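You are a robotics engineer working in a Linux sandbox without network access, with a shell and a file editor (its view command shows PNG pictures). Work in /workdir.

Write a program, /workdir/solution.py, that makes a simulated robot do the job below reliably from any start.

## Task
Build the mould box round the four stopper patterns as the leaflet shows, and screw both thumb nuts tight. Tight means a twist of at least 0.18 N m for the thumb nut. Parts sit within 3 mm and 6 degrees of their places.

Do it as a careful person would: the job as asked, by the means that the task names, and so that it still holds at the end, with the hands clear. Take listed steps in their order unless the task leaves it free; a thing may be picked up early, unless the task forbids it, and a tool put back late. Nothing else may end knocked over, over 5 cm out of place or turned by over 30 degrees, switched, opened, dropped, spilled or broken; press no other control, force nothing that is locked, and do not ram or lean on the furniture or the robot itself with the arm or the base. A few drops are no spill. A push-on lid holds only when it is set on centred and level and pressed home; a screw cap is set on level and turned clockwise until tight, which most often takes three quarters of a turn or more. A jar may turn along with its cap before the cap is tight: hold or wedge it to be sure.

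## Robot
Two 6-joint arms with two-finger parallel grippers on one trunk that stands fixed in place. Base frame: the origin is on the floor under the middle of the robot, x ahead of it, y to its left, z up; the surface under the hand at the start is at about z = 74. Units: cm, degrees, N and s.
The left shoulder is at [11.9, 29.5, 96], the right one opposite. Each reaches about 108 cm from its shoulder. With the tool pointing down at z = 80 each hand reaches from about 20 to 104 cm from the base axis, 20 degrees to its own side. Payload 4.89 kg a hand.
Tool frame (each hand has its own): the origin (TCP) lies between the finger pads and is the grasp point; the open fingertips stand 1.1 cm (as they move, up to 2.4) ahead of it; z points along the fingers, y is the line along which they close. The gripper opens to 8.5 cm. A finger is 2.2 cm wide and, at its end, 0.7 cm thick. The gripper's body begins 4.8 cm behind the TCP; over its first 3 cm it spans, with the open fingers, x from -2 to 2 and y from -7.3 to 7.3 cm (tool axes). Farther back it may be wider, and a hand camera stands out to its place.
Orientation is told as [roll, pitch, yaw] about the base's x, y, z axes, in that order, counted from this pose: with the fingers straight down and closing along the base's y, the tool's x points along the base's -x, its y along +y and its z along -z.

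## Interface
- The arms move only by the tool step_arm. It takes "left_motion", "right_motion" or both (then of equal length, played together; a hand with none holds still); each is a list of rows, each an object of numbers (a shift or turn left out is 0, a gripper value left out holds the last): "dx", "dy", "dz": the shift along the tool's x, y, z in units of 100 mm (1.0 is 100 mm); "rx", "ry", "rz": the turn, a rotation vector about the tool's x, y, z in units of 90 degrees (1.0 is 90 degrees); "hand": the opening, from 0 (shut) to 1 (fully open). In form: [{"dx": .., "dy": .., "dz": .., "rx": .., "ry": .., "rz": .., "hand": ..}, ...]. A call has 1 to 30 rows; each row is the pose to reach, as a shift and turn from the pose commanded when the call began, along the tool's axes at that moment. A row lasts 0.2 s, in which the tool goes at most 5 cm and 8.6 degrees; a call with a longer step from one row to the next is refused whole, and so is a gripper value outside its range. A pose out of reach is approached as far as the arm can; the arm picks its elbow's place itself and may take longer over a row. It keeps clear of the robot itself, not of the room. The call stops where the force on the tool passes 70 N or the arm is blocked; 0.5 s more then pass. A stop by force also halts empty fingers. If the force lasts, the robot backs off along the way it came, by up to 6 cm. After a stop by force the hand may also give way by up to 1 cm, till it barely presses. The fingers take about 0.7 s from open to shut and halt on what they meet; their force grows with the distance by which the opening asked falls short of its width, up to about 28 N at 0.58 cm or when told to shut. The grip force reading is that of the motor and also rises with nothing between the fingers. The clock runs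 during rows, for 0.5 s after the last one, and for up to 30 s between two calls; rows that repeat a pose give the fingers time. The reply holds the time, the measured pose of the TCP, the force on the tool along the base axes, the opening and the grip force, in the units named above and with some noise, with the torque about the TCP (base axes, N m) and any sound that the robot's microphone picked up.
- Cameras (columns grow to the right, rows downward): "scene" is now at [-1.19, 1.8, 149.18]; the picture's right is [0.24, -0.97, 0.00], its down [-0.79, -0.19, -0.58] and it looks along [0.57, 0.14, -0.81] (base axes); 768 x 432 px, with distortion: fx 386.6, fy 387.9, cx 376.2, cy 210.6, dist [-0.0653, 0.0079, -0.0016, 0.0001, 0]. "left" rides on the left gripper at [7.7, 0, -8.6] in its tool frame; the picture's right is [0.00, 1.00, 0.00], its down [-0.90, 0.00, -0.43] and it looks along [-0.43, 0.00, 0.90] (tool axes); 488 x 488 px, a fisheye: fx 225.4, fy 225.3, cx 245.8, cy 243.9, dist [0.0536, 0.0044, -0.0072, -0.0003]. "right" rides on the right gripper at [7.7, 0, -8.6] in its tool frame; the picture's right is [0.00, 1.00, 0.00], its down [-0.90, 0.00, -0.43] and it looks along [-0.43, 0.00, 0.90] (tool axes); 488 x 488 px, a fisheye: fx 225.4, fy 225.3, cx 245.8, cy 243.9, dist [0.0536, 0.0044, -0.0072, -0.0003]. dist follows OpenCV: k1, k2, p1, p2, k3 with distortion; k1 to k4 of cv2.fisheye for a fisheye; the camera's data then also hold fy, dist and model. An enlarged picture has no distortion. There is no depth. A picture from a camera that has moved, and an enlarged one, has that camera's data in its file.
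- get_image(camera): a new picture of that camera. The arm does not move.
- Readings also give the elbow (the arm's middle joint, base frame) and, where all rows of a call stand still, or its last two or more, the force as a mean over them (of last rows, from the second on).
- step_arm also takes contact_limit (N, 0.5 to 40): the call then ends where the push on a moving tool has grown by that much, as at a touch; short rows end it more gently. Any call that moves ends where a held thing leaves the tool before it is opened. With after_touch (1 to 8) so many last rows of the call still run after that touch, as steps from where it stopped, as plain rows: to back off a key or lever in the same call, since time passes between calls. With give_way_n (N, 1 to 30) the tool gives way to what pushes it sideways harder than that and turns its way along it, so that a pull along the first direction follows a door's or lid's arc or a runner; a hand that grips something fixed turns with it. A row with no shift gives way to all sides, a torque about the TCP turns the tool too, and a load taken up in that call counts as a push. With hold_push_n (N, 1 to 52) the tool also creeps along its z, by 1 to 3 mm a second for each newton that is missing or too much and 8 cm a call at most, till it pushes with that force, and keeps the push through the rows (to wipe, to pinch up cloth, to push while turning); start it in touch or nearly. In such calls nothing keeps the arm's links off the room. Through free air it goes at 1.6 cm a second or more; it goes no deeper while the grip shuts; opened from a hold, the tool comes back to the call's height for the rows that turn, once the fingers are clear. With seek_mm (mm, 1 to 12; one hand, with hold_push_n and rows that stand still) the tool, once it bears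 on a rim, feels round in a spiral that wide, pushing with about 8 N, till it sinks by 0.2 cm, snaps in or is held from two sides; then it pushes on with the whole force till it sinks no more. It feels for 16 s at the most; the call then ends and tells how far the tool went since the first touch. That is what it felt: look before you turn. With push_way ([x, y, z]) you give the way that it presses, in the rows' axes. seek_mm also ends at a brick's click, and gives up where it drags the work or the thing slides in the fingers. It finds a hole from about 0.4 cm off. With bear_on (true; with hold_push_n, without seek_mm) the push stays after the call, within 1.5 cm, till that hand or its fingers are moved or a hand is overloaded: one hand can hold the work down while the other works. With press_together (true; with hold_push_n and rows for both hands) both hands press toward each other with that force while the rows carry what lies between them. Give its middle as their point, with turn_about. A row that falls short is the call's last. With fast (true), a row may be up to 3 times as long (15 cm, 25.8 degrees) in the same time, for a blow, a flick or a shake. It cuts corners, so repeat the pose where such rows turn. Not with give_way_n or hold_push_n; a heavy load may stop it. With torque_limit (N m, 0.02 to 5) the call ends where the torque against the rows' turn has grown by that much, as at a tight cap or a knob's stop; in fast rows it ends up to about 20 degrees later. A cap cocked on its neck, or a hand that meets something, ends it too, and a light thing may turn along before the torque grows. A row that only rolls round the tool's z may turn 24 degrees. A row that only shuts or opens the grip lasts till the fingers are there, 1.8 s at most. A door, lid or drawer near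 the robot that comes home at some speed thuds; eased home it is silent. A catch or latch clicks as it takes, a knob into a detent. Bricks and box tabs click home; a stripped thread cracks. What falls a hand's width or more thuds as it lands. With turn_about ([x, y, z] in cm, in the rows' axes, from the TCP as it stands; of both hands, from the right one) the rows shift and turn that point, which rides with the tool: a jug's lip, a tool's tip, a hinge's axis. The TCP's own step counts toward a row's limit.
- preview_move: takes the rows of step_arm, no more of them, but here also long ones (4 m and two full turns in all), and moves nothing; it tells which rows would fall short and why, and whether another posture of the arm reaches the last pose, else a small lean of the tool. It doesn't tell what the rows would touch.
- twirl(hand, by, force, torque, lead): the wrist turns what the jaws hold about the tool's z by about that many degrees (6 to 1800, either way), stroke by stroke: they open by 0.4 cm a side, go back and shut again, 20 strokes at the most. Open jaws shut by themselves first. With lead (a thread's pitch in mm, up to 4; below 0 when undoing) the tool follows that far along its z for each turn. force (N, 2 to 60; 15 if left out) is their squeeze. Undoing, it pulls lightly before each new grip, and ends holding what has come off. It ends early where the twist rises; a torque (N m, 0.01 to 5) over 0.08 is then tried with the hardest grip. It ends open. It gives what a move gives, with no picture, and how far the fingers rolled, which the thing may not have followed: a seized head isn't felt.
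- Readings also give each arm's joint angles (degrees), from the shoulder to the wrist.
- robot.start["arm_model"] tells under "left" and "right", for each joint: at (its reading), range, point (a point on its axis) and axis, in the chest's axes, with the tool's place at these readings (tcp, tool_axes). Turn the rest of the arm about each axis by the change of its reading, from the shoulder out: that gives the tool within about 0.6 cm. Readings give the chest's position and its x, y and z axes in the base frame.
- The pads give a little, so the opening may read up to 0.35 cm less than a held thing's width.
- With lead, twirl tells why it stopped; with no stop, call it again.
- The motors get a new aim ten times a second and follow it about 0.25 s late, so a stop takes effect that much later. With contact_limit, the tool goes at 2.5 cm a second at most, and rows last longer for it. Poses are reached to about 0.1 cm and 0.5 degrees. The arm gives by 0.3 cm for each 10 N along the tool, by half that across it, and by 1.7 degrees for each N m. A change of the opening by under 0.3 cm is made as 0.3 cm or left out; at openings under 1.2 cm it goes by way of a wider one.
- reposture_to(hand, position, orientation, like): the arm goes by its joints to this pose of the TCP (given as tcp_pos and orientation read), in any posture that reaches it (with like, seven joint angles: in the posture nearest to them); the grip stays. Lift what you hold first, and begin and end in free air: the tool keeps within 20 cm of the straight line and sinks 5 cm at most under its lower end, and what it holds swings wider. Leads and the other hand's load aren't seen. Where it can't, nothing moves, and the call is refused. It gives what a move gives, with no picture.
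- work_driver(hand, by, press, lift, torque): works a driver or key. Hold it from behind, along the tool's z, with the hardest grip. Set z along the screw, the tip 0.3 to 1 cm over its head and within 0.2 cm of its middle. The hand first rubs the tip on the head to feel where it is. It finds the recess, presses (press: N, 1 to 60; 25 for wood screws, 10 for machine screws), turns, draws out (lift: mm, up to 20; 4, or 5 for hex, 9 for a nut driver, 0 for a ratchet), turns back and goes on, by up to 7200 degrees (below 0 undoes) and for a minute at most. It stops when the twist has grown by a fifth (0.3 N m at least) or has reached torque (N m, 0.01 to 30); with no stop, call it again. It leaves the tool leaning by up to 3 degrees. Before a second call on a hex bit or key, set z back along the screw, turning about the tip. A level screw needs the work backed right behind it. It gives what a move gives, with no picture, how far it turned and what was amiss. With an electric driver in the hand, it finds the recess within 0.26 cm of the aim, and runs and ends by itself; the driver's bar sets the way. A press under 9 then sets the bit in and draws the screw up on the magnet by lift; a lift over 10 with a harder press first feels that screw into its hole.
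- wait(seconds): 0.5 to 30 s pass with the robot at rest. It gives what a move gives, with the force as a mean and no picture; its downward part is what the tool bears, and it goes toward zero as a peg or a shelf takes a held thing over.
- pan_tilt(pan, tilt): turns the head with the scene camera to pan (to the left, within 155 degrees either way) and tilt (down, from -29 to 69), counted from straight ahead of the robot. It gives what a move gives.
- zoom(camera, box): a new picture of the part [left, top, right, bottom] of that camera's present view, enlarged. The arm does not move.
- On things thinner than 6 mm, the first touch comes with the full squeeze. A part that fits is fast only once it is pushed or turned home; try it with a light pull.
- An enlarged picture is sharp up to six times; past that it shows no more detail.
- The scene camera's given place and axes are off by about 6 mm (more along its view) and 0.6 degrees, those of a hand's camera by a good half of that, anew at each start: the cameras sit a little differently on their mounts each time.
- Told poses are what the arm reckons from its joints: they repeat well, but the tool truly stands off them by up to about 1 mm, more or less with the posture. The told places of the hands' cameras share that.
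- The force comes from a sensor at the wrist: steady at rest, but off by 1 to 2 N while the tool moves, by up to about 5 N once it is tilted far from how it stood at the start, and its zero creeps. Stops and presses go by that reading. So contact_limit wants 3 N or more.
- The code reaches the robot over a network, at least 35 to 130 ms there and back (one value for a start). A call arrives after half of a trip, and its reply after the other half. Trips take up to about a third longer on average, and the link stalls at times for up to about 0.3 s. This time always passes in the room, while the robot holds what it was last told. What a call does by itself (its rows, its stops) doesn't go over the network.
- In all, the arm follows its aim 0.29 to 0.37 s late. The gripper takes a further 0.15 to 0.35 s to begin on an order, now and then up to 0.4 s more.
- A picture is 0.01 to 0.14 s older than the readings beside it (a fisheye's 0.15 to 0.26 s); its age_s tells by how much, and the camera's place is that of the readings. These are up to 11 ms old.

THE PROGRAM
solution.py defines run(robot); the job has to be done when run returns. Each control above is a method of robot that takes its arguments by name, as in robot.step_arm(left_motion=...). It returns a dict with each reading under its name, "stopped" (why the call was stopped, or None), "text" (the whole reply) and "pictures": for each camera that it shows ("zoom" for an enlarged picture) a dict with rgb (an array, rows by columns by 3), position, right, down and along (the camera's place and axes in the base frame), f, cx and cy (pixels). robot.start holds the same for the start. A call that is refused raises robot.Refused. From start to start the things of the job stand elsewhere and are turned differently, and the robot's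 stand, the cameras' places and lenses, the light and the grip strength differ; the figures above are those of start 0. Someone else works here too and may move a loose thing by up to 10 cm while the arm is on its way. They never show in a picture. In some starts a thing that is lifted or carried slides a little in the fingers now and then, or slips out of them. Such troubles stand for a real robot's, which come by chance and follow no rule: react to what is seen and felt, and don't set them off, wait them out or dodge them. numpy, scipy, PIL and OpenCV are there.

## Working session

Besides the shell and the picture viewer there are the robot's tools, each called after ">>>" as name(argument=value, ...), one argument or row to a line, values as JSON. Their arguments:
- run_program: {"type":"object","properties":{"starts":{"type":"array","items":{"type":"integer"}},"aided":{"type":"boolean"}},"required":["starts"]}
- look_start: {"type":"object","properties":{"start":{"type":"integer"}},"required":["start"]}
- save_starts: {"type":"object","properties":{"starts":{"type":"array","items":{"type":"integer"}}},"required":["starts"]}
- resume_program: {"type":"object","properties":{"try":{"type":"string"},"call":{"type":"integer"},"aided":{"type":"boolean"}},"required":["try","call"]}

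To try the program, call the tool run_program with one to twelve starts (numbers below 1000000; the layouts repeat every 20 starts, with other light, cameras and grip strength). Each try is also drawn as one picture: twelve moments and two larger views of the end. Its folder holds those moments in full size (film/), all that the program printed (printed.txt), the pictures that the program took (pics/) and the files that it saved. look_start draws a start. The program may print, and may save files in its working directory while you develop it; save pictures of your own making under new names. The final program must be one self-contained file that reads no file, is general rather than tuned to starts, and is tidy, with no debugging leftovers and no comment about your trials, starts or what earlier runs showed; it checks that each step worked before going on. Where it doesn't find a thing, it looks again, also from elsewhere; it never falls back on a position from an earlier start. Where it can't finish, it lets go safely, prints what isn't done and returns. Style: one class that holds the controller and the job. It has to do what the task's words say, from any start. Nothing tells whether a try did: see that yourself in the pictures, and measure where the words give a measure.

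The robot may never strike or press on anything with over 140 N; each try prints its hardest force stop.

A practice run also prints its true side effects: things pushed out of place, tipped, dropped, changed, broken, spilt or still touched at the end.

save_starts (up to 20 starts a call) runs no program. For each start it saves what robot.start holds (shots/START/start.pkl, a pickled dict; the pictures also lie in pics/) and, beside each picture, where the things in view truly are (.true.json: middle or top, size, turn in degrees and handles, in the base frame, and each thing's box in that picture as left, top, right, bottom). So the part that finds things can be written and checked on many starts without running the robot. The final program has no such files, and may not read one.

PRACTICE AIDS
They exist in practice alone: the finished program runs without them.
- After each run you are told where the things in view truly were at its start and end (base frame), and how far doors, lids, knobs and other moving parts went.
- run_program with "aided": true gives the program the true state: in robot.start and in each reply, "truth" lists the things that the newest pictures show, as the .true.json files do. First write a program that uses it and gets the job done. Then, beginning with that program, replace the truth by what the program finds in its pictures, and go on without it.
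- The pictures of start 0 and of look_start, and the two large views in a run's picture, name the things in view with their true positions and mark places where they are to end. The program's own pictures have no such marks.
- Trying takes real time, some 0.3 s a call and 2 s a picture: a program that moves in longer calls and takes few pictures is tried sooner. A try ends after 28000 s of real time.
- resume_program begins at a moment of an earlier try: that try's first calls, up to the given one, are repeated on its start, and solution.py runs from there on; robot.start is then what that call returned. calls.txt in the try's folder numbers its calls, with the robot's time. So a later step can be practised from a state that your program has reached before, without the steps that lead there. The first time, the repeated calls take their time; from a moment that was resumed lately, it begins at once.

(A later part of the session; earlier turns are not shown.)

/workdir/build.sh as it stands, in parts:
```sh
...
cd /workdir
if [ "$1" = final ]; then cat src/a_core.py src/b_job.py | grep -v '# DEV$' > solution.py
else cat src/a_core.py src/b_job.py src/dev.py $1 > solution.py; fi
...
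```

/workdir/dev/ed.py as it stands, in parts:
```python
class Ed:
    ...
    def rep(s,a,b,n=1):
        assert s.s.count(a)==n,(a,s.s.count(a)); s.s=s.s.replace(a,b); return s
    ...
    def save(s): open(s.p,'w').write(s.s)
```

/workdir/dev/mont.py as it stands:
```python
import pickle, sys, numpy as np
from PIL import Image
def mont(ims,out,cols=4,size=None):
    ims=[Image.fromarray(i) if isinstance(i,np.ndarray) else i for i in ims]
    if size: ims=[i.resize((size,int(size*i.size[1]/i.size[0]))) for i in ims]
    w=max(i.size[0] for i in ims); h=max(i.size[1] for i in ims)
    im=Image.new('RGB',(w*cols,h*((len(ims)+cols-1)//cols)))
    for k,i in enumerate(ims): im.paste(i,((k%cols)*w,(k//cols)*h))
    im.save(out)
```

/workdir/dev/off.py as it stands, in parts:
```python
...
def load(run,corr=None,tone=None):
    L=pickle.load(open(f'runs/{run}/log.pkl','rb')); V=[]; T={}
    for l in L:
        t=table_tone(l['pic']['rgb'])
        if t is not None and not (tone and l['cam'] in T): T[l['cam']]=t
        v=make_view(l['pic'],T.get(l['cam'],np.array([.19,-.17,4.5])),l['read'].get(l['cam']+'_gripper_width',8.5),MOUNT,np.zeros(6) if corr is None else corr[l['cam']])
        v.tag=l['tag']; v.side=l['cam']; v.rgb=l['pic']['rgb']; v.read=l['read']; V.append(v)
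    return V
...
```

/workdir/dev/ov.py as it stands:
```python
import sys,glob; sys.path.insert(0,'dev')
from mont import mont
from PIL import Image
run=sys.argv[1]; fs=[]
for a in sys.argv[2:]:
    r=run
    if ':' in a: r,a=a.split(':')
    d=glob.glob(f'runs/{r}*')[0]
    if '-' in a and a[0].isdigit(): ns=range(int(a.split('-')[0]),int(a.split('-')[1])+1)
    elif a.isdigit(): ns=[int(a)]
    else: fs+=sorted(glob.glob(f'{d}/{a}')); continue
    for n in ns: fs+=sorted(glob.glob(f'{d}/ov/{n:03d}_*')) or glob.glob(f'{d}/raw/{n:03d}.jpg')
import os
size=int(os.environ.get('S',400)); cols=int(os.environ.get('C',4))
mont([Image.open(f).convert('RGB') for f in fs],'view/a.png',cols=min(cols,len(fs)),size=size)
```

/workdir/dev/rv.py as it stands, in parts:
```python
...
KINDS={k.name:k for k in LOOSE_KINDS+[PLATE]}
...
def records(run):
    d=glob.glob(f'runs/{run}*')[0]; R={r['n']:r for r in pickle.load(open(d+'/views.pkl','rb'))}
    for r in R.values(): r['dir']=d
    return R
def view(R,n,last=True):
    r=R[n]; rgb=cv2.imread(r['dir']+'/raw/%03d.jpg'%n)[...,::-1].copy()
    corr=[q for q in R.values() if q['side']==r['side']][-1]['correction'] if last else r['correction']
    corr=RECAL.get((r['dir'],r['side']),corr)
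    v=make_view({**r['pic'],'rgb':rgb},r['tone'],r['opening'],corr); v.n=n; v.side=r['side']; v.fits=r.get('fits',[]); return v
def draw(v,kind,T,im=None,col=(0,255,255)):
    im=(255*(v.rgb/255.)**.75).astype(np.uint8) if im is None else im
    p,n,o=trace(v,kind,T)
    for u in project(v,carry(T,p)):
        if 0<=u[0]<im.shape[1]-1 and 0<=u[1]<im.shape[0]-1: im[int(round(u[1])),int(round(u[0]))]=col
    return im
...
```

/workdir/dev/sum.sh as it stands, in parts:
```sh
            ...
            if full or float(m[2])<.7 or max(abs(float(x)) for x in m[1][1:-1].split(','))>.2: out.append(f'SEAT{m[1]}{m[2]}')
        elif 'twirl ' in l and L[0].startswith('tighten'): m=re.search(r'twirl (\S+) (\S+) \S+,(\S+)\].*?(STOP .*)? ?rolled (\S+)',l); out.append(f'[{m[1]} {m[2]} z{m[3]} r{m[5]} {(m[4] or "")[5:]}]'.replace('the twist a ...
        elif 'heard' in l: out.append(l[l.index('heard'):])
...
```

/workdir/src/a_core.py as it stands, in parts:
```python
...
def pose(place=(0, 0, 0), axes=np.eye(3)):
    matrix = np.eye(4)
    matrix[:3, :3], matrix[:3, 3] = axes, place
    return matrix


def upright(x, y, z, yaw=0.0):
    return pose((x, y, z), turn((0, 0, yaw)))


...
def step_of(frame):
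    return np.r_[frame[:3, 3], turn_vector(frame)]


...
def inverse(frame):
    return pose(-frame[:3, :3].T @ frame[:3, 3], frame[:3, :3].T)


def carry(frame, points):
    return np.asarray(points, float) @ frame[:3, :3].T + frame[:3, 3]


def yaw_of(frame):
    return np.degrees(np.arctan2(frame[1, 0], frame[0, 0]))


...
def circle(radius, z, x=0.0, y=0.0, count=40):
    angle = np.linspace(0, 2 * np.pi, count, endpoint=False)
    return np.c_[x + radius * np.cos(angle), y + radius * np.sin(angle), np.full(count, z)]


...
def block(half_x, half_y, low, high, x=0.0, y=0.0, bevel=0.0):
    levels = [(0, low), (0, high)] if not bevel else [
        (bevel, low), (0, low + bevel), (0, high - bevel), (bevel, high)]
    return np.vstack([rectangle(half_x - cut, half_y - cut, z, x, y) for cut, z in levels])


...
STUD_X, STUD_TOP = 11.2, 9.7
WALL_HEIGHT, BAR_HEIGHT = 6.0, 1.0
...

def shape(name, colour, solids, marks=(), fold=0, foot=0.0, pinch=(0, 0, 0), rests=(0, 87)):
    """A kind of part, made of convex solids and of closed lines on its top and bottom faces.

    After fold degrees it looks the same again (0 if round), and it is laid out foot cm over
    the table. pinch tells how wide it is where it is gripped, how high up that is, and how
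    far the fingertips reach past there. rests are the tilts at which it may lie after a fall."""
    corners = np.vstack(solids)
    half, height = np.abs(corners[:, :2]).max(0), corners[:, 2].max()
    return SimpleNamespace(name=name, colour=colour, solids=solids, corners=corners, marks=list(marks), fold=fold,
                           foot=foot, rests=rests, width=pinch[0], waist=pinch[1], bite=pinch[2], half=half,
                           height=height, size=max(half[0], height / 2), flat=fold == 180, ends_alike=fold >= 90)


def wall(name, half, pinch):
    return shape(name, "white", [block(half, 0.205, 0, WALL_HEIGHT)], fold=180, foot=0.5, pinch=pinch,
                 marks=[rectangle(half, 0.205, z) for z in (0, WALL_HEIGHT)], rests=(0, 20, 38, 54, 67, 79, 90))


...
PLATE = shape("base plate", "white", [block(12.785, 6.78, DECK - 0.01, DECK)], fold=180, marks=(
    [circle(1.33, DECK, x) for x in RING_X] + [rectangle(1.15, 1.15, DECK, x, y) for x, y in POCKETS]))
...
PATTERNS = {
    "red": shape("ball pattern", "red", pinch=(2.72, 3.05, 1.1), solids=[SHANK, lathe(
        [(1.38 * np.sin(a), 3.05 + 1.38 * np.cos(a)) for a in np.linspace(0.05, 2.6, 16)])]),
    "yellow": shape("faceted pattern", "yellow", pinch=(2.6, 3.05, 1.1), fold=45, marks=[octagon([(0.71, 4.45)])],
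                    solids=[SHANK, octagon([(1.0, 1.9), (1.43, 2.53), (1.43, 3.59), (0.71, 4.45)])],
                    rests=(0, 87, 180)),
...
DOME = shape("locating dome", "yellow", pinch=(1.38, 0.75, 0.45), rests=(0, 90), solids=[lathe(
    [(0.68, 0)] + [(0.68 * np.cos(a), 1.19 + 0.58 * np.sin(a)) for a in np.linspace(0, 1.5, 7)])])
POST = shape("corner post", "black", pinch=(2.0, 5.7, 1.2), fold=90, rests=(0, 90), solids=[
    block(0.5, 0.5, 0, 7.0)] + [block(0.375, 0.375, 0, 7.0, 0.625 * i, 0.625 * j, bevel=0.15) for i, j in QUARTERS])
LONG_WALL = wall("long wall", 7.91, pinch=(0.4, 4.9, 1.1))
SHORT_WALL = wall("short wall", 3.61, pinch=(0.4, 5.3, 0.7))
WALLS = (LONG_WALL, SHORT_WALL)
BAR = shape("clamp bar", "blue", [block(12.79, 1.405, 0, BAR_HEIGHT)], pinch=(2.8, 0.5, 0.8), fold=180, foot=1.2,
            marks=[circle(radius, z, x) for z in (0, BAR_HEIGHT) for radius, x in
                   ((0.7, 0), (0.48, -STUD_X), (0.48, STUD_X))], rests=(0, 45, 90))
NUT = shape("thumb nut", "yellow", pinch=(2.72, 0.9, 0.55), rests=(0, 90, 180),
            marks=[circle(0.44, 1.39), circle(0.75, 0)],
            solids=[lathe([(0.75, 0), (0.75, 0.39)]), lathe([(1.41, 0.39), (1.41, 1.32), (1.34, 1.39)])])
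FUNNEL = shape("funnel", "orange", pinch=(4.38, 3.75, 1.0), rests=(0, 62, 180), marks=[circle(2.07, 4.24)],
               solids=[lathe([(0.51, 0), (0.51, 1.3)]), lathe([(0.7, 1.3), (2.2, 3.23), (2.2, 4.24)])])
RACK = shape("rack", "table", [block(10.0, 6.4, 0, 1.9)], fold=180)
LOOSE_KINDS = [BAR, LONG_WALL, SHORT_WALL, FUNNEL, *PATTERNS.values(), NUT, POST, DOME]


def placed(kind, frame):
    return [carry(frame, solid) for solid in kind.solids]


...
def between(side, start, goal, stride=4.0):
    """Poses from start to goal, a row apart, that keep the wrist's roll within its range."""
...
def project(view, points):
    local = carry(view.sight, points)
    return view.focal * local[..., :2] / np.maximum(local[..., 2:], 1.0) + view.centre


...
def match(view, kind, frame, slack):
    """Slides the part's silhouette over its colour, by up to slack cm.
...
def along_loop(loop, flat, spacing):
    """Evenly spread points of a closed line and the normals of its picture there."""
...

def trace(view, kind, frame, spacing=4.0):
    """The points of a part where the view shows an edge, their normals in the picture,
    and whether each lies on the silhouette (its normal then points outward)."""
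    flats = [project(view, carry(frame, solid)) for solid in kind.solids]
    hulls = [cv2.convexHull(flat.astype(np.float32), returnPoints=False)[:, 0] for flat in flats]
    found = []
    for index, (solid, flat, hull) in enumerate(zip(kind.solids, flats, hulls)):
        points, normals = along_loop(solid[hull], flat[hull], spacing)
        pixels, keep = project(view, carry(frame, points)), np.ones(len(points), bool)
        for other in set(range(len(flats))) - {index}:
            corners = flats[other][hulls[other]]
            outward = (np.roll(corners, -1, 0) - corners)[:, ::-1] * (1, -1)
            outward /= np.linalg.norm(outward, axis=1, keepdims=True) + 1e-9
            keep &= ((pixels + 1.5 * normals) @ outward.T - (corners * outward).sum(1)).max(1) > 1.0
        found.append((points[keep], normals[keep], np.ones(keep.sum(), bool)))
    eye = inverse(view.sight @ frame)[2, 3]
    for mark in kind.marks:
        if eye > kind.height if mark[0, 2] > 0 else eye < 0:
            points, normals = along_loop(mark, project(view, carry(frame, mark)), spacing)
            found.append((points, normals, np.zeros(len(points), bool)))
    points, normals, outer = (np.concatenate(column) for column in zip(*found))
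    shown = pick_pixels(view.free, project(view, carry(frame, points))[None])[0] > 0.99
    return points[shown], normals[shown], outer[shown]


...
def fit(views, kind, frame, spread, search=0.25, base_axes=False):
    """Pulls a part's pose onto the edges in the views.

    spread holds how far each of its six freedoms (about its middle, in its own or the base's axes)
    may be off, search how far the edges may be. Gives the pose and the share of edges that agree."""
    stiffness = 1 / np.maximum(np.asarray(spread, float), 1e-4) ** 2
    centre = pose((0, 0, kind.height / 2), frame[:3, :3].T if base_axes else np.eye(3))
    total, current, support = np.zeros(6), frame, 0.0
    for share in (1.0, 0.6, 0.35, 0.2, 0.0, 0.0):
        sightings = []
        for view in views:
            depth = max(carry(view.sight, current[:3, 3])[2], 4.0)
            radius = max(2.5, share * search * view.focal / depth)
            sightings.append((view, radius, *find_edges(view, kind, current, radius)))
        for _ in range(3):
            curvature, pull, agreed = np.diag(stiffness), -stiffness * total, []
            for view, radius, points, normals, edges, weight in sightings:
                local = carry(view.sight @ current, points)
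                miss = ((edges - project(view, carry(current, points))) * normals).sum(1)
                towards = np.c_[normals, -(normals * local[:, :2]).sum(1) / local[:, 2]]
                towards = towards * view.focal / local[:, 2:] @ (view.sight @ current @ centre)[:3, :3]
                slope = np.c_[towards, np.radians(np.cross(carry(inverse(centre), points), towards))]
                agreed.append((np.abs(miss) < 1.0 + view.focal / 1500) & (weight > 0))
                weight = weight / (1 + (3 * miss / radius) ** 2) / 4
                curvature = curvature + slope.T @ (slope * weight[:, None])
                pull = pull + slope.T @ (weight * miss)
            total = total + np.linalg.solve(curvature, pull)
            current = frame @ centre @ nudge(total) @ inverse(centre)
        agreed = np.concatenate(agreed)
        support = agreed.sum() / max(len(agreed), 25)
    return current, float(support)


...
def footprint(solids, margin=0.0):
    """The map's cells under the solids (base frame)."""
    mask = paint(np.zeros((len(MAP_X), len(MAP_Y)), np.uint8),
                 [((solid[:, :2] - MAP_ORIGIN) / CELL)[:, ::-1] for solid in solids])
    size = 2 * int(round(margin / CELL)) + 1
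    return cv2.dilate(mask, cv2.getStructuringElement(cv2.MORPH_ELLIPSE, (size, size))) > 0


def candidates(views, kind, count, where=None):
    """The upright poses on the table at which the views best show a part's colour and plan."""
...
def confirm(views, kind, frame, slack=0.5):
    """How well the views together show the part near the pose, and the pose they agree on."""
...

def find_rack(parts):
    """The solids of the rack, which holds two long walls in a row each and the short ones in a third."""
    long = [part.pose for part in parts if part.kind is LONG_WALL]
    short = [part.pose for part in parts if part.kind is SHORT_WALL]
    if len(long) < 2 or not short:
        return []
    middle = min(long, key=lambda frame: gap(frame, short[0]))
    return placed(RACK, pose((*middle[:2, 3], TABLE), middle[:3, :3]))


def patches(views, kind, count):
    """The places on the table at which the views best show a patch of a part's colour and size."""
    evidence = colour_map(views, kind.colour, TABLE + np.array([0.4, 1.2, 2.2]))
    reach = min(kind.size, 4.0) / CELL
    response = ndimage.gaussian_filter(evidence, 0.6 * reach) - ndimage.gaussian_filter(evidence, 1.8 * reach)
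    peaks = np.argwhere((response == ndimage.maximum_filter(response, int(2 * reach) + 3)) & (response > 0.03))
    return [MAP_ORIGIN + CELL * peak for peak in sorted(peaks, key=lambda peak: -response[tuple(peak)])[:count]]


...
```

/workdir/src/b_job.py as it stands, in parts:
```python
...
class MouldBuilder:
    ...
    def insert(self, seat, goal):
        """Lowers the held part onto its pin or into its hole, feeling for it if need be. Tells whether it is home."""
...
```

```bash
cd /workdir && grep -H END runs/01[01]*/log.txt | cut -c1-90; for r in runs/01[01]*; do n=$(grep -c twirl $r/log.txt); [ $n -gt 0 ] && { echo "## $r"; awk '/===== thumb nut/{f=1} /===== funnel/{f=0} f' $r/log.txt | grep 'twirl\|=====\|turned\|touch:' | sed 's/ e \[[^]]*\]//; s/the twist at the wrist rose to the torque asked for/TQ/; s/F \[.*\] w/w/' | cut -c1-150; }; done | head -50; nproc
```

```text
runs/010_start2/log.txt:END filled 3 calls 173 real 266.63 sim 294.10
runs/010_start3/log.txt:END filled 4 calls 184 real 293.48 sim 323.90
runs/010_start4/log.txt:END filled 4 calls 184 real 296.55 sim 334.30
runs/010_start6/log.txt:END filled 4 calls 182 real 296.24 sim 328.50
runs/011_start11/log.txt:END filled 16 calls 613 real 1599.30 sim 1558.00
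runs/011_start3/log.txt:END filled 17 calls 596 real 1277.77 sim 1260.70
runs/011_start7/log.txt:END filled 17 calls 542 real 1212.64 sim 1215.30
runs/011_start8/log.txt:END filled 18 calls 587 real 1420.89 sim 1352.00
## runs/011_start11
===== thumb nut [-11.2,0.]
touch: left 1.02 of 1.05
turned: left 0.76
   . 560 r t1104 n0 twirl [67.46,-0.11,85.9] [0.3,-0.5,-126.5] w 4.15 0.10  time: 1103.6 | left_tcp_pos: [41.99, 61.87, 108.16] | left_orientation: [0
twirled: left 0.57
   . 561 r t1168 n0 twirl [67.48,-0.09,85.61] [-0.5,-0.5,-125.9] w 4.15 0.10  time: 1168.2 | left_tcp_pos: [41.99, 61.87, 108.16] | left_orientation: 
twirled: left 0.28
   . 562 r t1233 n0 twirl [67.42,-0.11,85.49] [-0.6,-0.2,-125.6] w 4.15 0.10  time: 1233.0 | left_tcp_pos: [41.99, 61.87, 108.16] | left_orientation: 
twirled: left 0.16
   . 563 r t1296 n0 twirl [67.39,-0.09,85.39] [-0.3,0.9,-67.6] w 4.15 0.00 STOP TQ time: 1296.4 | left_tcp_pos: [41.99, 61.87, 108.16] | left_orientat
twirled: left 0.06
===== thumb nut [11.2,0.]
touch: left 0.78 of 1.05
turned: left 0.75
   . 585 l t1403 n0 twirl [70.38,22.17,85.87] [-0.2,0.2,-156.9] w 4.15 0.10  time: 1402.7 | left_tcp_pos: [70.38, 22.17, 85.87] | left_orientation: [-
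twirled: left 0.50
   . 586 l t1466 n0 twirl [70.39,22.21,85.77] [0.,0.7,-156.3] w 4.15 0.10  time: 1466.4 | left_tcp_pos: [70.39, 22.21, 85.77] | left_orientation: [0.0
twirled: left 0.40
   . 587 l t1512 n0 twirl [70.29,22.2,85.7] [0.6,-0.4,-33.5] w 4.15 0.20 STOP TQ time: 1511.8 | left_tcp_pos: [70.29, 22.2, 85.7] | left_orientation: 
twirled: left 0.33
## runs/011_start3
===== thumb nut [-11.2,0.]
touch: left 0.74 of 1.05
turned: left 0.66
   . 553 r t999 n0 twirl [59.58,-0.38,85.72] [-0.2,-0.3,-120.3] w 4.16 0.10  time: 999.0 | left_tcp_pos: [41.71, 61.83, 108.06] | left_orientation: [0
twirled: left 0.47
   . 554 r t1061 n0 twirl [59.55,-0.46,85.44] [-0.6,0.3,-120.5] w 4.16 0.10  time: 1061.0 | left_tcp_pos: [41.71, 61.83, 108.06] | left_orientation: [
twirled: left 0.19
   . 555 r t1123 n0 twirl [59.51,-0.44,85.15] [-0.2,0.2,-120.1] w 4.12 0.10  time: 1123.4 | left_tcp_pos: [41.71, 61.83, 108.06] | left_orientation: [
twirled: left -0.10
   . 556 r t1182 n0 twirl [59.65,-0.39,84.98] [0.6,-0.4,16.3] w 4.12 0.10 STOP TQ time: 1182.4 | left_tcp_pos: [41.71, 61.83, 108.06] | left_orientati
twirled: left -0.27
===== thumb nut [11.2,0.]
## runs/011_start7
===== thumb nut [-11.2,0.]
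touch: left 1.00 of 1.05
turned: left 0.77
   . 495 r t946 n0 twirl [51.99,-5.73,85.93] [-0.8,-0.1,-121.2] w 4.16 0.10  time: 945.8 | left_tcp_pos: [41.98, 61.98, 107.82] | left_orientation: [-
twirled: left 0.60
   . 496 r t1008 n0 twirl [52.01,-5.66,85.71] [-0.5,0.,-120.9] w 4.16 0.10  time: 1007.8 | left_tcp_pos: [41.98, 61.98, 107.83] | left_orientation: [-
twirled: left 0.38
   . 497 r t1070 n0 twirl [51.96,-5.66,85.52] [-0.2,0.1,-131.1] w 4.12 0.10  time: 1070.3 | left_tcp_pos: [41.98, 61.98, 107.82] | left_orientation: [
twirled: left 0.19
   . 498 r t1130 n0 twirl [51.91,-5.71,85.43] [0.6,-0.3,19.] w 4.12 0.10 STOP TQ time: 1129.5 | left_tcp_pos: [41.98, 61.98, 107.83] | left_orientatio
twirled: left 0.10
===== thumb nut [11.2,0.]
## runs/011_start8
===== thumb nut [-11.2,0.]
touch: left 0.69 of 1.05
2
```

```bash
cd /workdir && cat dev/ed.py && cp -r src src_v2 && cat > /tmp/e1.py <<'P'
import sys; sys.path.insert(0,'dev')
from ed import Ed
e=Ed('src/a_core.py')
e.rep('''RACK = shape("rack", "table", [block(10.0, 6.4, 0, 1.9)], fold=180)
LOOSE_KINDS = [BAR, LONG_WALL, SHORT_WALL, FUNNEL, *PATTERNS.values(), NUT, POST, DOME]
''','''RACK = block(10.0, 6.4, -0.5, 1.4)
SLOTS = [(LONG_WALL, 0, 4.4), (LONG_WALL, 0, 0), (SHORT_WALL, -4.8, -4.4), (SHORT_WALL, 4.8, -4.4)]
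RACKED = shape("racked walls", "white", [kind.corners + (x, y, 0) for kind, x, y in SLOTS], fold=180, foot=0.5)
LOOSE_KINDS = [BAR, FUNNEL, *PATTERNS.values(), NUT, POST, DOME]
''')
e.rep('''    may be off, search how far the edges may be. Gives the pose and the share of edges that agree."""''',
'''    may be off, search how far the edges may be. Gives the pose and the share of edges that agree,
    in which those that tell where the part ends along its x count as much as all the rest."""''')
e.rep('''curvature, pull, agreed = np.diag(stiffness), -stiffness * total, []''','''curvature, pull, agreed, telling = np.diag(stiffness), -stiffness * total, [], []''')
e.rep('''                weight = weight / (1 + (3 * miss''','''                telling.append((towards @ centre[0, :3]) ** 2)
                weight = weight / (1 + (3 * miss''')
e.rep('''        agreed = np.concatenate(agreed)
        support = agreed.sum() / max(len(agreed), 25)
    return current, float(support)
''','''        agreed, telling = np.concatenate(agreed), np.concatenate(telling)
        support = (agreed.sum() + len(agreed) * telling[agreed].sum() / (telling.sum() + 1e-9)) / max(2 * len(agreed), 50)
    return current, float(support)


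def fit_along(views, kind, frame, spread, reach, **options):
    """Like fit, but a long part is also tried up to reach cm farther along, either way."""
    fits = []
    for shift in sorted(np.arange(-reach, reach + 0.1, 0.5), key=abs) if kind.flat else [0]:
        fits.append(fit(views, kind, frame @ pose((shift, 0, 0)), spread, **options))
        if fits[-1][1] > 0.85:
            break
    return max(fits, key=lambda option: option[1])
''')
e.between('def find_rack(parts):','def patches(','''def find_rack(views, taken):
    """The rack's solid and the walls in its slots, of which either outer row may hold the short ones."""
    options = []
    for frame, yaw in product(candidates(views, RACKED, 3, ~footprint(taken, 5.0)), (0, 180)):
        frame, walls = frame @ upright(0, 0, 0, yaw), []
        for kind, x, y in SLOTS:
            quality, found = confirm(views, kind, frame @ pose((x, y, 0)))
            walls.append(SimpleNamespace(kind=kind, pose=found, quality=quality))
        options.append((np.mean([wall.quality for wall in walls]), [carry(frame, RACK)], walls))
    quality, rack, walls = max(options, key=lambda option: option[0], default=(0, [], []))
    return (rack, walls) if quality > 0.4 else ([], [])


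''')
e.save()
P
python /tmp/e1.py; grep -n "def patches" -B3 src/a_core.py | head; sed -n 1,30p dev/t14.py
```

```text
class Ed:
    def __init__(s,p): s.p=p; s.s=open(p).read()
    def rep(s,a,b,n=1):
        assert s.s.count(a)==n,(a,s.s.count(a)); s.s=s.s.replace(a,b); return s
    def between(s,a,b,new):
        i=s.s.index(a); j=s.s.index(b,i); s.s=s.s[:i]+new+s.s[j:]; return s
    def save(s): open(s.p,'w').write(s.s)
897-    return (rack, walls) if quality > 0.4 else ([], [])
898-
899-
900:def patches(views, kind, count):
from rv import *
from PIL import Image
IN=(0.3,0.2,0.3,5,5,0.5); ims=[]
for run in sys.argv[1:]:
    R=records(run); print('==',run); line=''
    for r in R.values():
        f=r.get('fits',[])
        if not f or f[0]['tag']!='held': continue
        k=KINDS[f[0]['kind']]; v=view(R,r['n'])
        first=R[r['n']-1].get('fits',[{}])[0].get('tag')=='part'
        if first:
            T=f[0]['after']; T=upright(*T[:2,3],74+k.foot,yaw_of(T))
            T,s=fit([v],k,T,(.2,.2,.003,.5,.1,.5),search=.3); G0=inverse(v.tool)@T
            if line: print(line)
            line='%-9s #%d y%.2f s%.2f'%(k.name[:9],r['n'],G0[1,3],s)
        T,s=fit([v],k,v.tool@G0,IN,search=.3); G=inverse(v.tool)@T; d=step_of(inverse(G0)@G)
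        line+=' |%5.2f%6.2f%6.2f%5.1f%5.1f s%.2f'%(*d[:5],s)
    print(line)
```

```bash
cd /workdir && cat >> dev/rv.py <<'P'
class _D:
    verbose=False
    def log(s,*a):
        if s.verbose: print(*[np.round(x,2) if isinstance(x,(float,np.ndarray)) else x for x in a])
a_core.dev=_D()
KINDS.update({k.name:k for k in WALLS})
def survey_of(run):
    R=records(run); V=[view(R,n) for n in range(1,25)]
    d=R[1]['dir']; l=[x for x in open(d+'/log.txt') if x.startswith('survey')][0].split()
    x,y=eval(l[2]); return R,V,upright(x,y,74,float(l[3]))
P
cat > dev/t20.py <<'P'
from rv import *
for run in sys.argv[1:]:
    R,V,plate=survey_of(run); t=time.time()
    out=[]
    for frame,yaw in product(candidates(V,RACKED,3,~footprint(placed(PLATE,plate),5.0)),(0,180)):
        f=frame@upright(0,0,0,yaw); q=[confirm(V,k,f@pose((x,y,0)))[0] for k,x,y in SLOTS]
        out.append('(%.0f,%.0f,%.0f)%.2f'%(*f[:2,3],yaw_of(f),np.mean(q)))
    print(run,*out,'%.0fs'%(time.time()-t))
P
(python dev/t20.py 012_start0 012_start10 012_start15 012_start17 012_start2 012_start4 &  python dev/t20.py 012_start5 012_start9 011_start11 011_start3 011_start7 011_start8 010_start6; wait)
```

```text
012_start0 (55,46,90)0.74 (55,46,-90)0.65 (59,46,90)0.33 (59,46,-90)0.47 (54,55,92)0.36 (54,55,-88)0.35 3s
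012_start10 (75,28,70)0.73 (75,28,-110)0.60 (80,26,70)0.28 (80,26,-110)0.38 (79,37,70)0.33 (79,37,-110)0.34 5s
012_start15 (67,40,82)0.73 (67,40,-98)0.59 (72,39,82)0.32 (72,39,-98)0.43 (66,31,80)0.30 (66,31,-100)0.28 3s
012_start17 (71,46,78)0.66 (71,46,-103)0.57 (75,45,78)0.28 (75,45,-103)0.40 (73,55,78)0.33 (73,55,-103)0.35 3s
012_start2 (60,33,78)0.69 (60,33,-103)0.60 (65,32,78)0.30 (65,32,-103)0.39 (62,42,78)0.27 (62,42,-103)0.29 3s
012_start4 (73,41,102)0.72 (73,41,-78)0.61 (77,42,102)0.32 (77,42,-78)0.43 (29,-52,90)0.01 (29,-52,-90)0.01 3s
012_start5 (73,27,90)0.76 (73,27,-90)0.66 (78,27,90)0.35 (78,27,-90)0.46 (33,19,90)0.00 (33,19,-90)0.00 3s
012_start9 (72,37,88)0.80 (72,37,-93)0.67 (77,37,90)0.36 (77,37,-90)0.46 (33,57,90)0.00 (33,57,-90)0.00 3s
011_start11 (68,37,95)0.76 (68,37,-85)0.64 (73,37,95)0.36 (73,37,-85)0.44 (29,-53,90)0.00 (29,-53,-90)0.00 3s
011_start3 (59,41,95)0.69 (59,41,-85)0.64 (64,42,95)0.31 (64,42,-85)0.40 (59,51,95)0.31 (59,51,-85)0.32 3s
011_start7 (62,31,92)0.76 (62,31,-88)0.64 (67,32,90)0.34 (67,32,-90)0.42 (62,41,95)0.31 (62,41,-85)0.29 3s
011_start8 (54,26,112)0.77 (54,26,-68)0.68 (58,28,112)0.36 (58,28,-68)0.47 (50,34,115)0.34 (50,34,-65)0.33 4s
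010_start6 (62,43,88)0.64 (62,43,-93)0.57 (67,43,88)0.27 (67,43,-93)0.36 (62,52,90)0.28 (62,52,-90)0.29 3s
```

```bash
cd /workdir && cat > dev/t20.py <<'P'
from rv import *
for run in sys.argv[1:]:
    R,V,plate=survey_of(run); t=time.time()
    out=[]
    for frame,yaw in product(candidates(V,RACKED,1,~footprint(placed(PLATE,plate),5.0)),(0,180)):
        f=frame@upright(0,0,0,yaw); q=[confirm(V,k,f@pose((x,y,0)))[0] for k,x,y in SLOTS]
        near=[v for v in V if match(v,RACKED,f,0.1)]
        g,s=fit(near,RACKED,f,(.5,.5,0.1,0,0,3),0.8)
        g,s=fit(near,RACKED,g,(.5,.5,0.1,0,0,3),0.3)
        out.append('(%.2f,%.2f,%.1f)q%.2f s%.2f n%d'%(*g[:2,3],yaw_of(g),np.mean(q),s,len(near)))
    print(run,*out,'%.0fs'%(time.time()-t))
P
(python dev/t20.py 012_start0 012_start10 012_start15 012_start17 012_start2 012_start4 &  python dev/t20.py 012_start5 012_start9 011_start11 011_start3 011_start7 011_start8 010_start6; wait)
```

```text
012_start0 (54.61,46.53,90.3)q0.74 s0.83 n4 (54.61,46.54,-89.8)q0.65 s0.60 n4 2s
012_start10 (75.29,27.86,70.0)q0.73 s0.80 n10 (75.27,27.82,-109.9)q0.60 s0.59 n10 3s
012_start15 (67.25,39.76,82.1)q0.73 s0.80 n8 (67.25,39.78,-98.0)q0.59 s0.54 n8 2s
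012_start17 (70.60,45.93,77.0)q0.66 s0.80 n7 (70.50,45.52,-103.0)q0.57 s0.54 n7 2s
012_start2 (60.28,33.14,78.3)q0.69 s0.75 n9 (60.27,33.10,-101.7)q0.60 s0.57 n9 2s
012_start4 (72.48,41.26,102.0)q0.72 s0.78 n8 (72.49,41.27,-78.0)q0.61 s0.59 n8 2s
012_start5 (73.24,27.03,89.9)q0.76 s0.84 n9 (73.23,27.06,-90.2)q0.66 s0.55 n10 2s
012_start9 (72.09,37.11,88.9)q0.80 s0.83 n7 (72.10,37.13,-91.2)q0.67 s0.58 n7 2s
011_start11 (68.32,36.62,95.7)q0.76 s0.84 n9 (68.32,36.63,-84.3)q0.64 s0.55 n8 2s
011_start3 (59.26,41.41,93.5)q0.69 s0.78 n7 (59.26,41.44,-86.5)q0.64 s0.56 n7 2s
011_start7 (62.31,31.76,91.8)q0.76 s0.79 n8 (62.31,31.72,-88.2)q0.64 s0.55 n8 2s
011_start8 (54.08,25.54,112.2)q0.77 s0.82 n5 (54.10,25.50,-67.7)q0.68 s0.57 n5 2s
010_start6 (62.18,43.20,87.2)q0.64 s0.82 n7 (62.18,43.22,-92.9)q0.57 s0.55 n7 2s
```

```bash
cd /workdir && cat > /tmp/e2.py <<'P'
import sys; sys.path.insert(0,'dev')
from ed import Ed
e=Ed('src/a_core.py')
e.between('def find_rack(views, taken):','def patches(','''def find_rack(views, taken):
    """The rack's solids and the walls in its slots, of which either outer row may hold the short ones."""
    fits = []
    for frame, yaw in product(candidates(views, RACKED, 2, ~footprint(taken, 5.0)), (0, 180)):
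        frame = frame @ upright(0, 0, 0, yaw)
        near = [view for view in views if match(view, RACKED, frame, 0.1)]
        for search in (0.8, 0.3):
            frame, support = fit(near, RACKED, frame, (0.5, 0.5, 0, 0, 0, 3), search)
        fits.append((support, frame))
    support, frame = max(fits, key=lambda option: option[0], default=(0, None))
    if support < 0.5:
        return [], []
    return [carry(frame, RACK)], [SimpleNamespace(kind=kind, pose=frame @ pose((x, y, 0))) for kind, x, y in SLOTS]


''')
e.rep('''    total, current, support = np.zeros(6), frame, 0.0
    for share in (1.0, 0.6, 0.35, 0.2, 0.0, 0.0):''','''    total, current, support = np.zeros(6), frame, 0.0
    for share in (1.0, 0.6, 0.35, 0.2, 0.0, 0.0) if views else ():''')
e.save()
P
python /tmp/e2.py; cat > dev/t21.py <<'P'
from rv import *
from collections import defaultdict
S=defaultdict(list)
for run in sys.argv[1:]:
    R=records(run)
    for r in R.values():
        for f in r.get('fits',[])[-1:]:
            k=KINDS[f['kind']]
            if not k.flat and k is not POST and r['n']%3: continue
            v=view(R,r['n'],last=False); v.free=np.unpackbits(f['free'])[:v.free.size].reshape(v.free.shape).astype(np.float32)
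            _,s=fit([v],k,f['after'],np.zeros(6),0.1)
            S[f['tag'],f['kind'] if 'pattern' not in f['kind'] else 'pattern'].append((round(s,2),run[9:]+':%d'%r['n']))
pickle.dump(dict(S),open('/tmp/S%s.pkl'%sys.argv[1],'wb'))
P
(python dev/t21.py 012_start0 012_start10 012_start15 012_start17 & python dev/t21.py 012_start2 012_start4 012_start5 012_start9; wait); python - <<'P'
import pickle,glob,numpy as np
from collections import defaultdict
S=defaultdict(list)
for f in glob.glob('/tmp/S012*.pkl'):
    for k,v in pickle.load(open(f,'rb')).items(): S[k]+=v
for k in sorted(S):
    v=sorted(S[k]); print(k,len(v),'med',v[len(v)//2][0],' '.join('%.2f@%s'%x for x in v[:(14 if 'wall' in k[1] or 'bar' in k[1] else 4)] if x[0]<.8))
P
```

```text
('held', 'clamp bar') 20 med 0.56 0.35@4:286 0.37@4:291 0.38@4:282 0.41@4:280 0.41@4:284 0.45@4:274 0.47@4:290 0.48@4:276 0.48@4:278 0.53@4:292 0.56@10:191 0.58@4:288 0.62@10:189 0.66@10:193
('held', 'corner post') 96 med 0.88 
('held', 'funnel') 3 med 1.0 
('held', 'locating dome') 33 med 0.89 0.55@0:102 0.67@9:93 0.70@10:105 0.71@17:105
('held', 'long wall') 57 med 0.97 0.22@17:159 0.37@17:157 0.42@4:170 0.44@4:176 0.44@4:229 0.45@4:164 0.45@4:165 0.46@4:171 0.46@4:177 0.52@15:141 0.55@17:155 0.57@15:139 0.60@4:173 0.62@4:167
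('held', 'pattern') 33 med 0.95 
('held', 'short wall') 60 med 0.98 0.42@17:163 0.42@17:165 0.43@17:167 0.53@15:220 0.57@15:208 0.59@15:214 0.59@15:225 0.60@15:227 0.63@15:223 0.67@15:202
('held', 'thumb nut') 6 med 0.94 
('part', 'clamp bar') 18 med 0.85 0.51@4:272 0.55@4:273 0.66@4:293 0.69@4:296 0.73@4:263 0.75@4:318 0.77@5:180
('part', 'corner post') 70 med 0.99 0.68@10:144 0.77@5:110 0.78@5:134
('part', 'funnel') 2 med 0.99 
('part', 'locating dome') 24 med 0.97 0.71@17:78
('part', 'long wall') 42 med 0.98 0.25@4:178 0.48@17:154 0.48@4:149 0.53@17:153 0.58@15:138 0.62@15:137
('part', 'pattern') 25 med 0.95 
('part', 'short wall') 27 med 0.77 0.47@15:156 0.47@15:157 0.49@15:154 0.50@15:155 0.57@15:287 0.59@15:195 0.61@17:207 0.62@15:221 0.62@17:162 0.63@15:222 0.64@17:161 0.67@15:153 0.70@15:194 0.77@5:171
('part', 'thumb nut') 4 med 0.97 
('plate', 'base plate') 291 med 0.99 
('seated', 'clamp bar') 3 med 0.82 0.79@5:186
('seated', 'corner post') 28 med 0.95 
('seated', 'funnel') 2 med 0.99 
('seated', 'locating dome') 11 med 0.96 
('seated', 'long wall') 11 med 0.98 
('seated', 'pattern') 15 med 0.94 
('seated', 'short wall') 9 med 0.92 0.29@17:170 0.30@17:169 0.48@17:168
('seated', 'thumb nut') 5 med 0.92 
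```

```bash
cd /workdir && grep -h 'seated.*long wall' runs/012_start1[57]/log.txt | cut -c1-120; S=400 C=4 python dev/ov.py 012_start10 187-194 012_start5:180 012_start5:182 012_start15:144 012_start17:160
```

```text
  fit seated #144 long wall [53.58,12.98,75.77] yaw 97.07 d [-0.05,0.01,-0.04] [0.27,1.22,-0.25] q 0.00 sup 0.68
  fit seated #152 long wall [45.24,11.92,75.81] yaw 97.38 d [-0.05,0.02,0.03] [0.59,0.3,0.08] q 0.00 sup 0.97
  fit seated #152 long wall [71.41,19.41,75.79] yaw 89.78 d [-0.01,-0.05,-0.02] [-0.04,0.21,-0.02] q 0.00 sup 0.80
  fit seated #160 long wall [62.97,19.41,75.76] yaw 89.15 d [-0.03,-0.,-0.05] [0.15,1.,-0.64] q 0.00 sup 0.60
```

View /workdir/view/a.png

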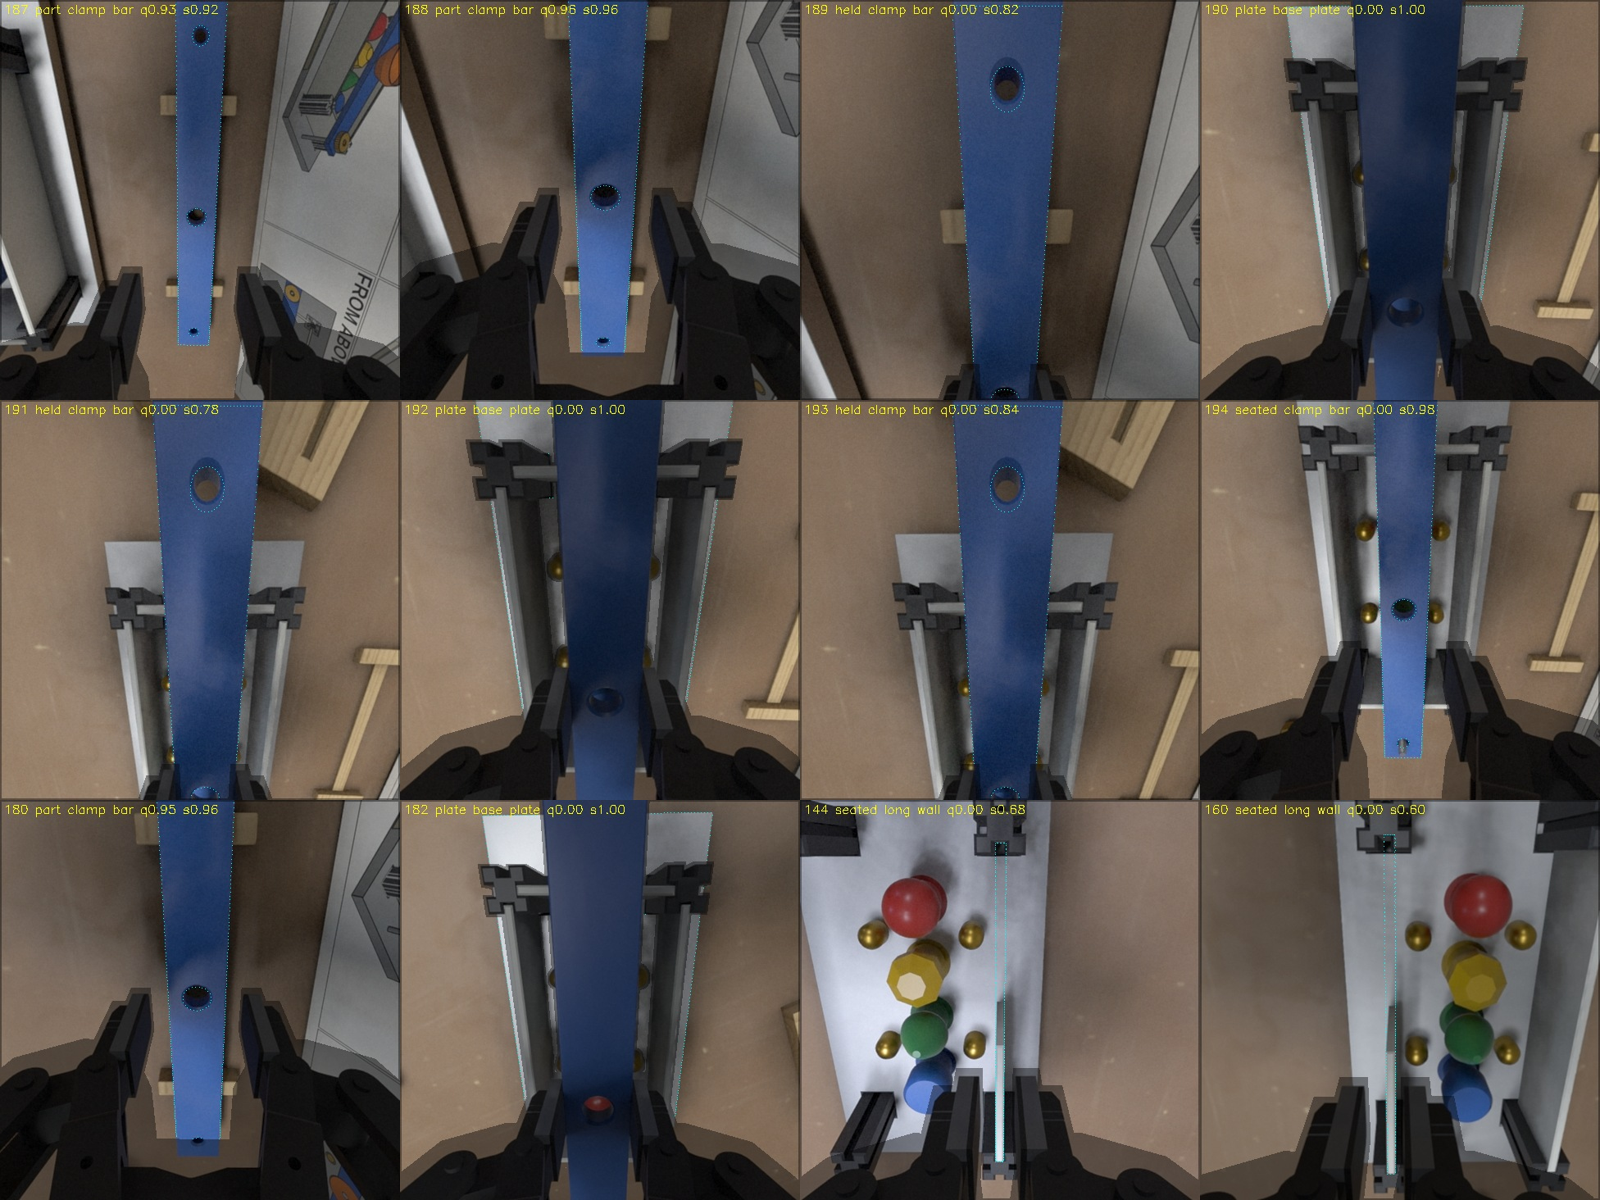

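```bash
cd /workdir && cat > /tmp/e3.py <<'P'
import sys; sys.path.insert(0,'dev')
from ed import Ed
e=Ed('src/a_core.py')
e.rep('''        support = (agreed.sum() + len(agreed) * telling[agreed].sum() / (telling.sum() + 1e-9)) / max(2 * len(agreed), 50)
''','''        support = agreed.sum() / max(len(agreed), 25)
        support = min(support, (support + telling[agreed].sum() / (telling.sum() + 1e-9)) / 2)
''')
e.rep('''    in which those that tell where the part ends along its x count as much as all the rest."""''','''    which is lowered where those disagree that tell how far along its x the part lies."""''')
e.rep('''def shape(name, colour, solids, marks=(), fold=0, foot=0.0, pinch=(0, 0, 0), rests=(0, 87)):
    """A kind of part, made of convex solids and of closed lines on its top and bottom faces.
''','''def shape(name, colour, solids, marks=(), bores=(), fold=0, foot=0.0, pinch=(0, 0, 0), rests=(0, 87)):
    """A kind of part: convex solids, closed lines on its top and bottom faces, and bores as (radius, x).
''')
e.rep('''    return SimpleNamespace(name=name, colour=colour, solids=solids, corners=corners, marks=list(marks), fold=fold,
''','''    bores = [[circle(radius, z, x) for z in (0, height)] for radius, x in bores]
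    return SimpleNamespace(name=name, colour=colour, solids=solids, corners=corners, marks=list(marks) + sum(bores, []), bores=bores, fold=fold,
''')
e.rep('''            marks=[circle(radius, z, x) for z in (0, BAR_HEIGHT) for radius, x in
                   ((0.7, 0), (0.48, -STUD_X), (0.48, STUD_X))], rests=(0, 45, 90))''','''            bores=((0.7, 0), (0.48, -STUD_X), (0.48, STUD_X)), rests=(0, 45, 90))''')
e.between('def trace(view','    points, normals, outer = (np.concatenate','''def outside(outline, pixels):
    """How far the pixels lie outside the convex hull of an outline, below 0 if within."""
    corners = cv2.convexHull(outline.astype(np.float32))[:, 0]
    outward = (np.roll(corners, -1, 0) - corners)[:, ::-1] * (1, -1)
    outward /= np.linalg.norm(outward, axis=1, keepdims=True) + 1e-9
    return (pixels @ outward.T - (corners * outward).sum(1)).max(1)


def trace(view, kind, frame, spacing=4.0):
    """The points of a part where the view shows an edge, their normals in the picture,
    and whether each lies on the silhouette (its normal then points outward)."""
    def flat(points):
        return project(view, carry(frame, points))

    found, outlines = [], [flat(solid) for solid in kind.solids]
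    for solid, outline in zip(kind.solids, outlines):
        hull = cv2.convexHull(outline.astype(np.float32), returnPoints=False)[:, 0]
        points, normals = along_loop(solid[hull], outline[hull], spacing)
        keep = np.ones(len(points), bool)
        for other in outlines:
            keep &= other is outline or outside(other, flat(points) + 1.5 * normals) > 1.0
        found.append((points[keep], normals[keep], np.ones(keep.sum(), bool)))
    eye = inverse(view.sight @ frame)[2, 3]
    for mark in kind.marks:
        if eye > kind.height if mark[0, 2] > 0 else eye < 0:
            points, normals = along_loop(mark, flat(mark), spacing)
            found.append((points, normals, np.zeros(len(points), bool)))
    for far, near in (bore if eye > 0 else bore[::-1] for bore in kind.bores):
        points, normals = along_loop(far, flat(far), spacing)
        keep = outside(flat(near), flat(points)) < -1.0
        found.append((points[keep], normals[keep], np.zeros(keep.sum(), bool)))
''')
e.save()
P
python /tmp/e3.py; cat > dev/t22.py <<'P'
from rv import *
from PIL import Image
ims=[]
for run,ns in (('012_start10',(187,188,189,191)),('012_start5',(179,180,181,183)),('012_start4',(262,263))):
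    R=records(run)
    for n in ns:
        v=view(R,n,last=False); T=v.fits[0]['after']; o=[]
        for x in (-.3,-.15,0,.15,.3):
            G,s=fit([v],BAR,T@pose((x,0,0)),(.3,.2,.05,.5,.3,.5),.35); d=step_of(inverse(T)@G); o.append((s,G,d))
        print(run,n,*['%.2f/%.2f'%(d[0],s) for s,G,d in o], 'z%.2f'%max(o,key=lambda a:a[0])[2][2])
        ims.append(Image.fromarray(draw(v,BAR,max(o,key=lambda a:a[0])[1])))
mont(ims[:8],'view/a.png',cols=4,size=488)
P
python dev/t22.py
```

```text
012_start10 187 -0.13/0.65 -0.01/0.72 0.00/0.82 0.01/0.83 0.16/0.70 z0.01
012_start10 188 0.03/0.96 0.03/0.96 0.04/0.96 0.04/0.95 0.04/0.92 z-0.00
012_start10 189 -0.21/0.57 -0.15/0.88 -0.01/0.65 0.15/0.67 0.30/0.74 z0.02
012_start10 191 -0.18/0.76 -0.18/0.81 -0.04/0.57 0.09/0.60 0.30/0.51 z-0.01
012_start5 179 -0.02/0.83 -0.00/0.86 0.00/0.87 0.00/0.87 0.00/0.87 z0.02
012_start5 180 0.04/0.84 0.04/0.86 0.05/0.89 0.05/0.88 0.06/0.90 z0.03
012_start5 181 -0.24/0.64 -0.09/0.73 -0.00/0.90 0.01/0.49 0.28/0.59 z0.02
012_start5 183 -0.28/0.59 -0.04/0.86 -0.04/0.87 -0.02/0.92 0.23/0.50 z-0.02
012_start4 262 -0.08/0.59 0.00/0.89 0.02/0.84 0.03/0.84 0.03/0.84 z0.01
012_start4 263 0.03/0.92 0.04/0.94 0.04/0.93 0.05/0.91 0.05/0.88 z-0.00
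```

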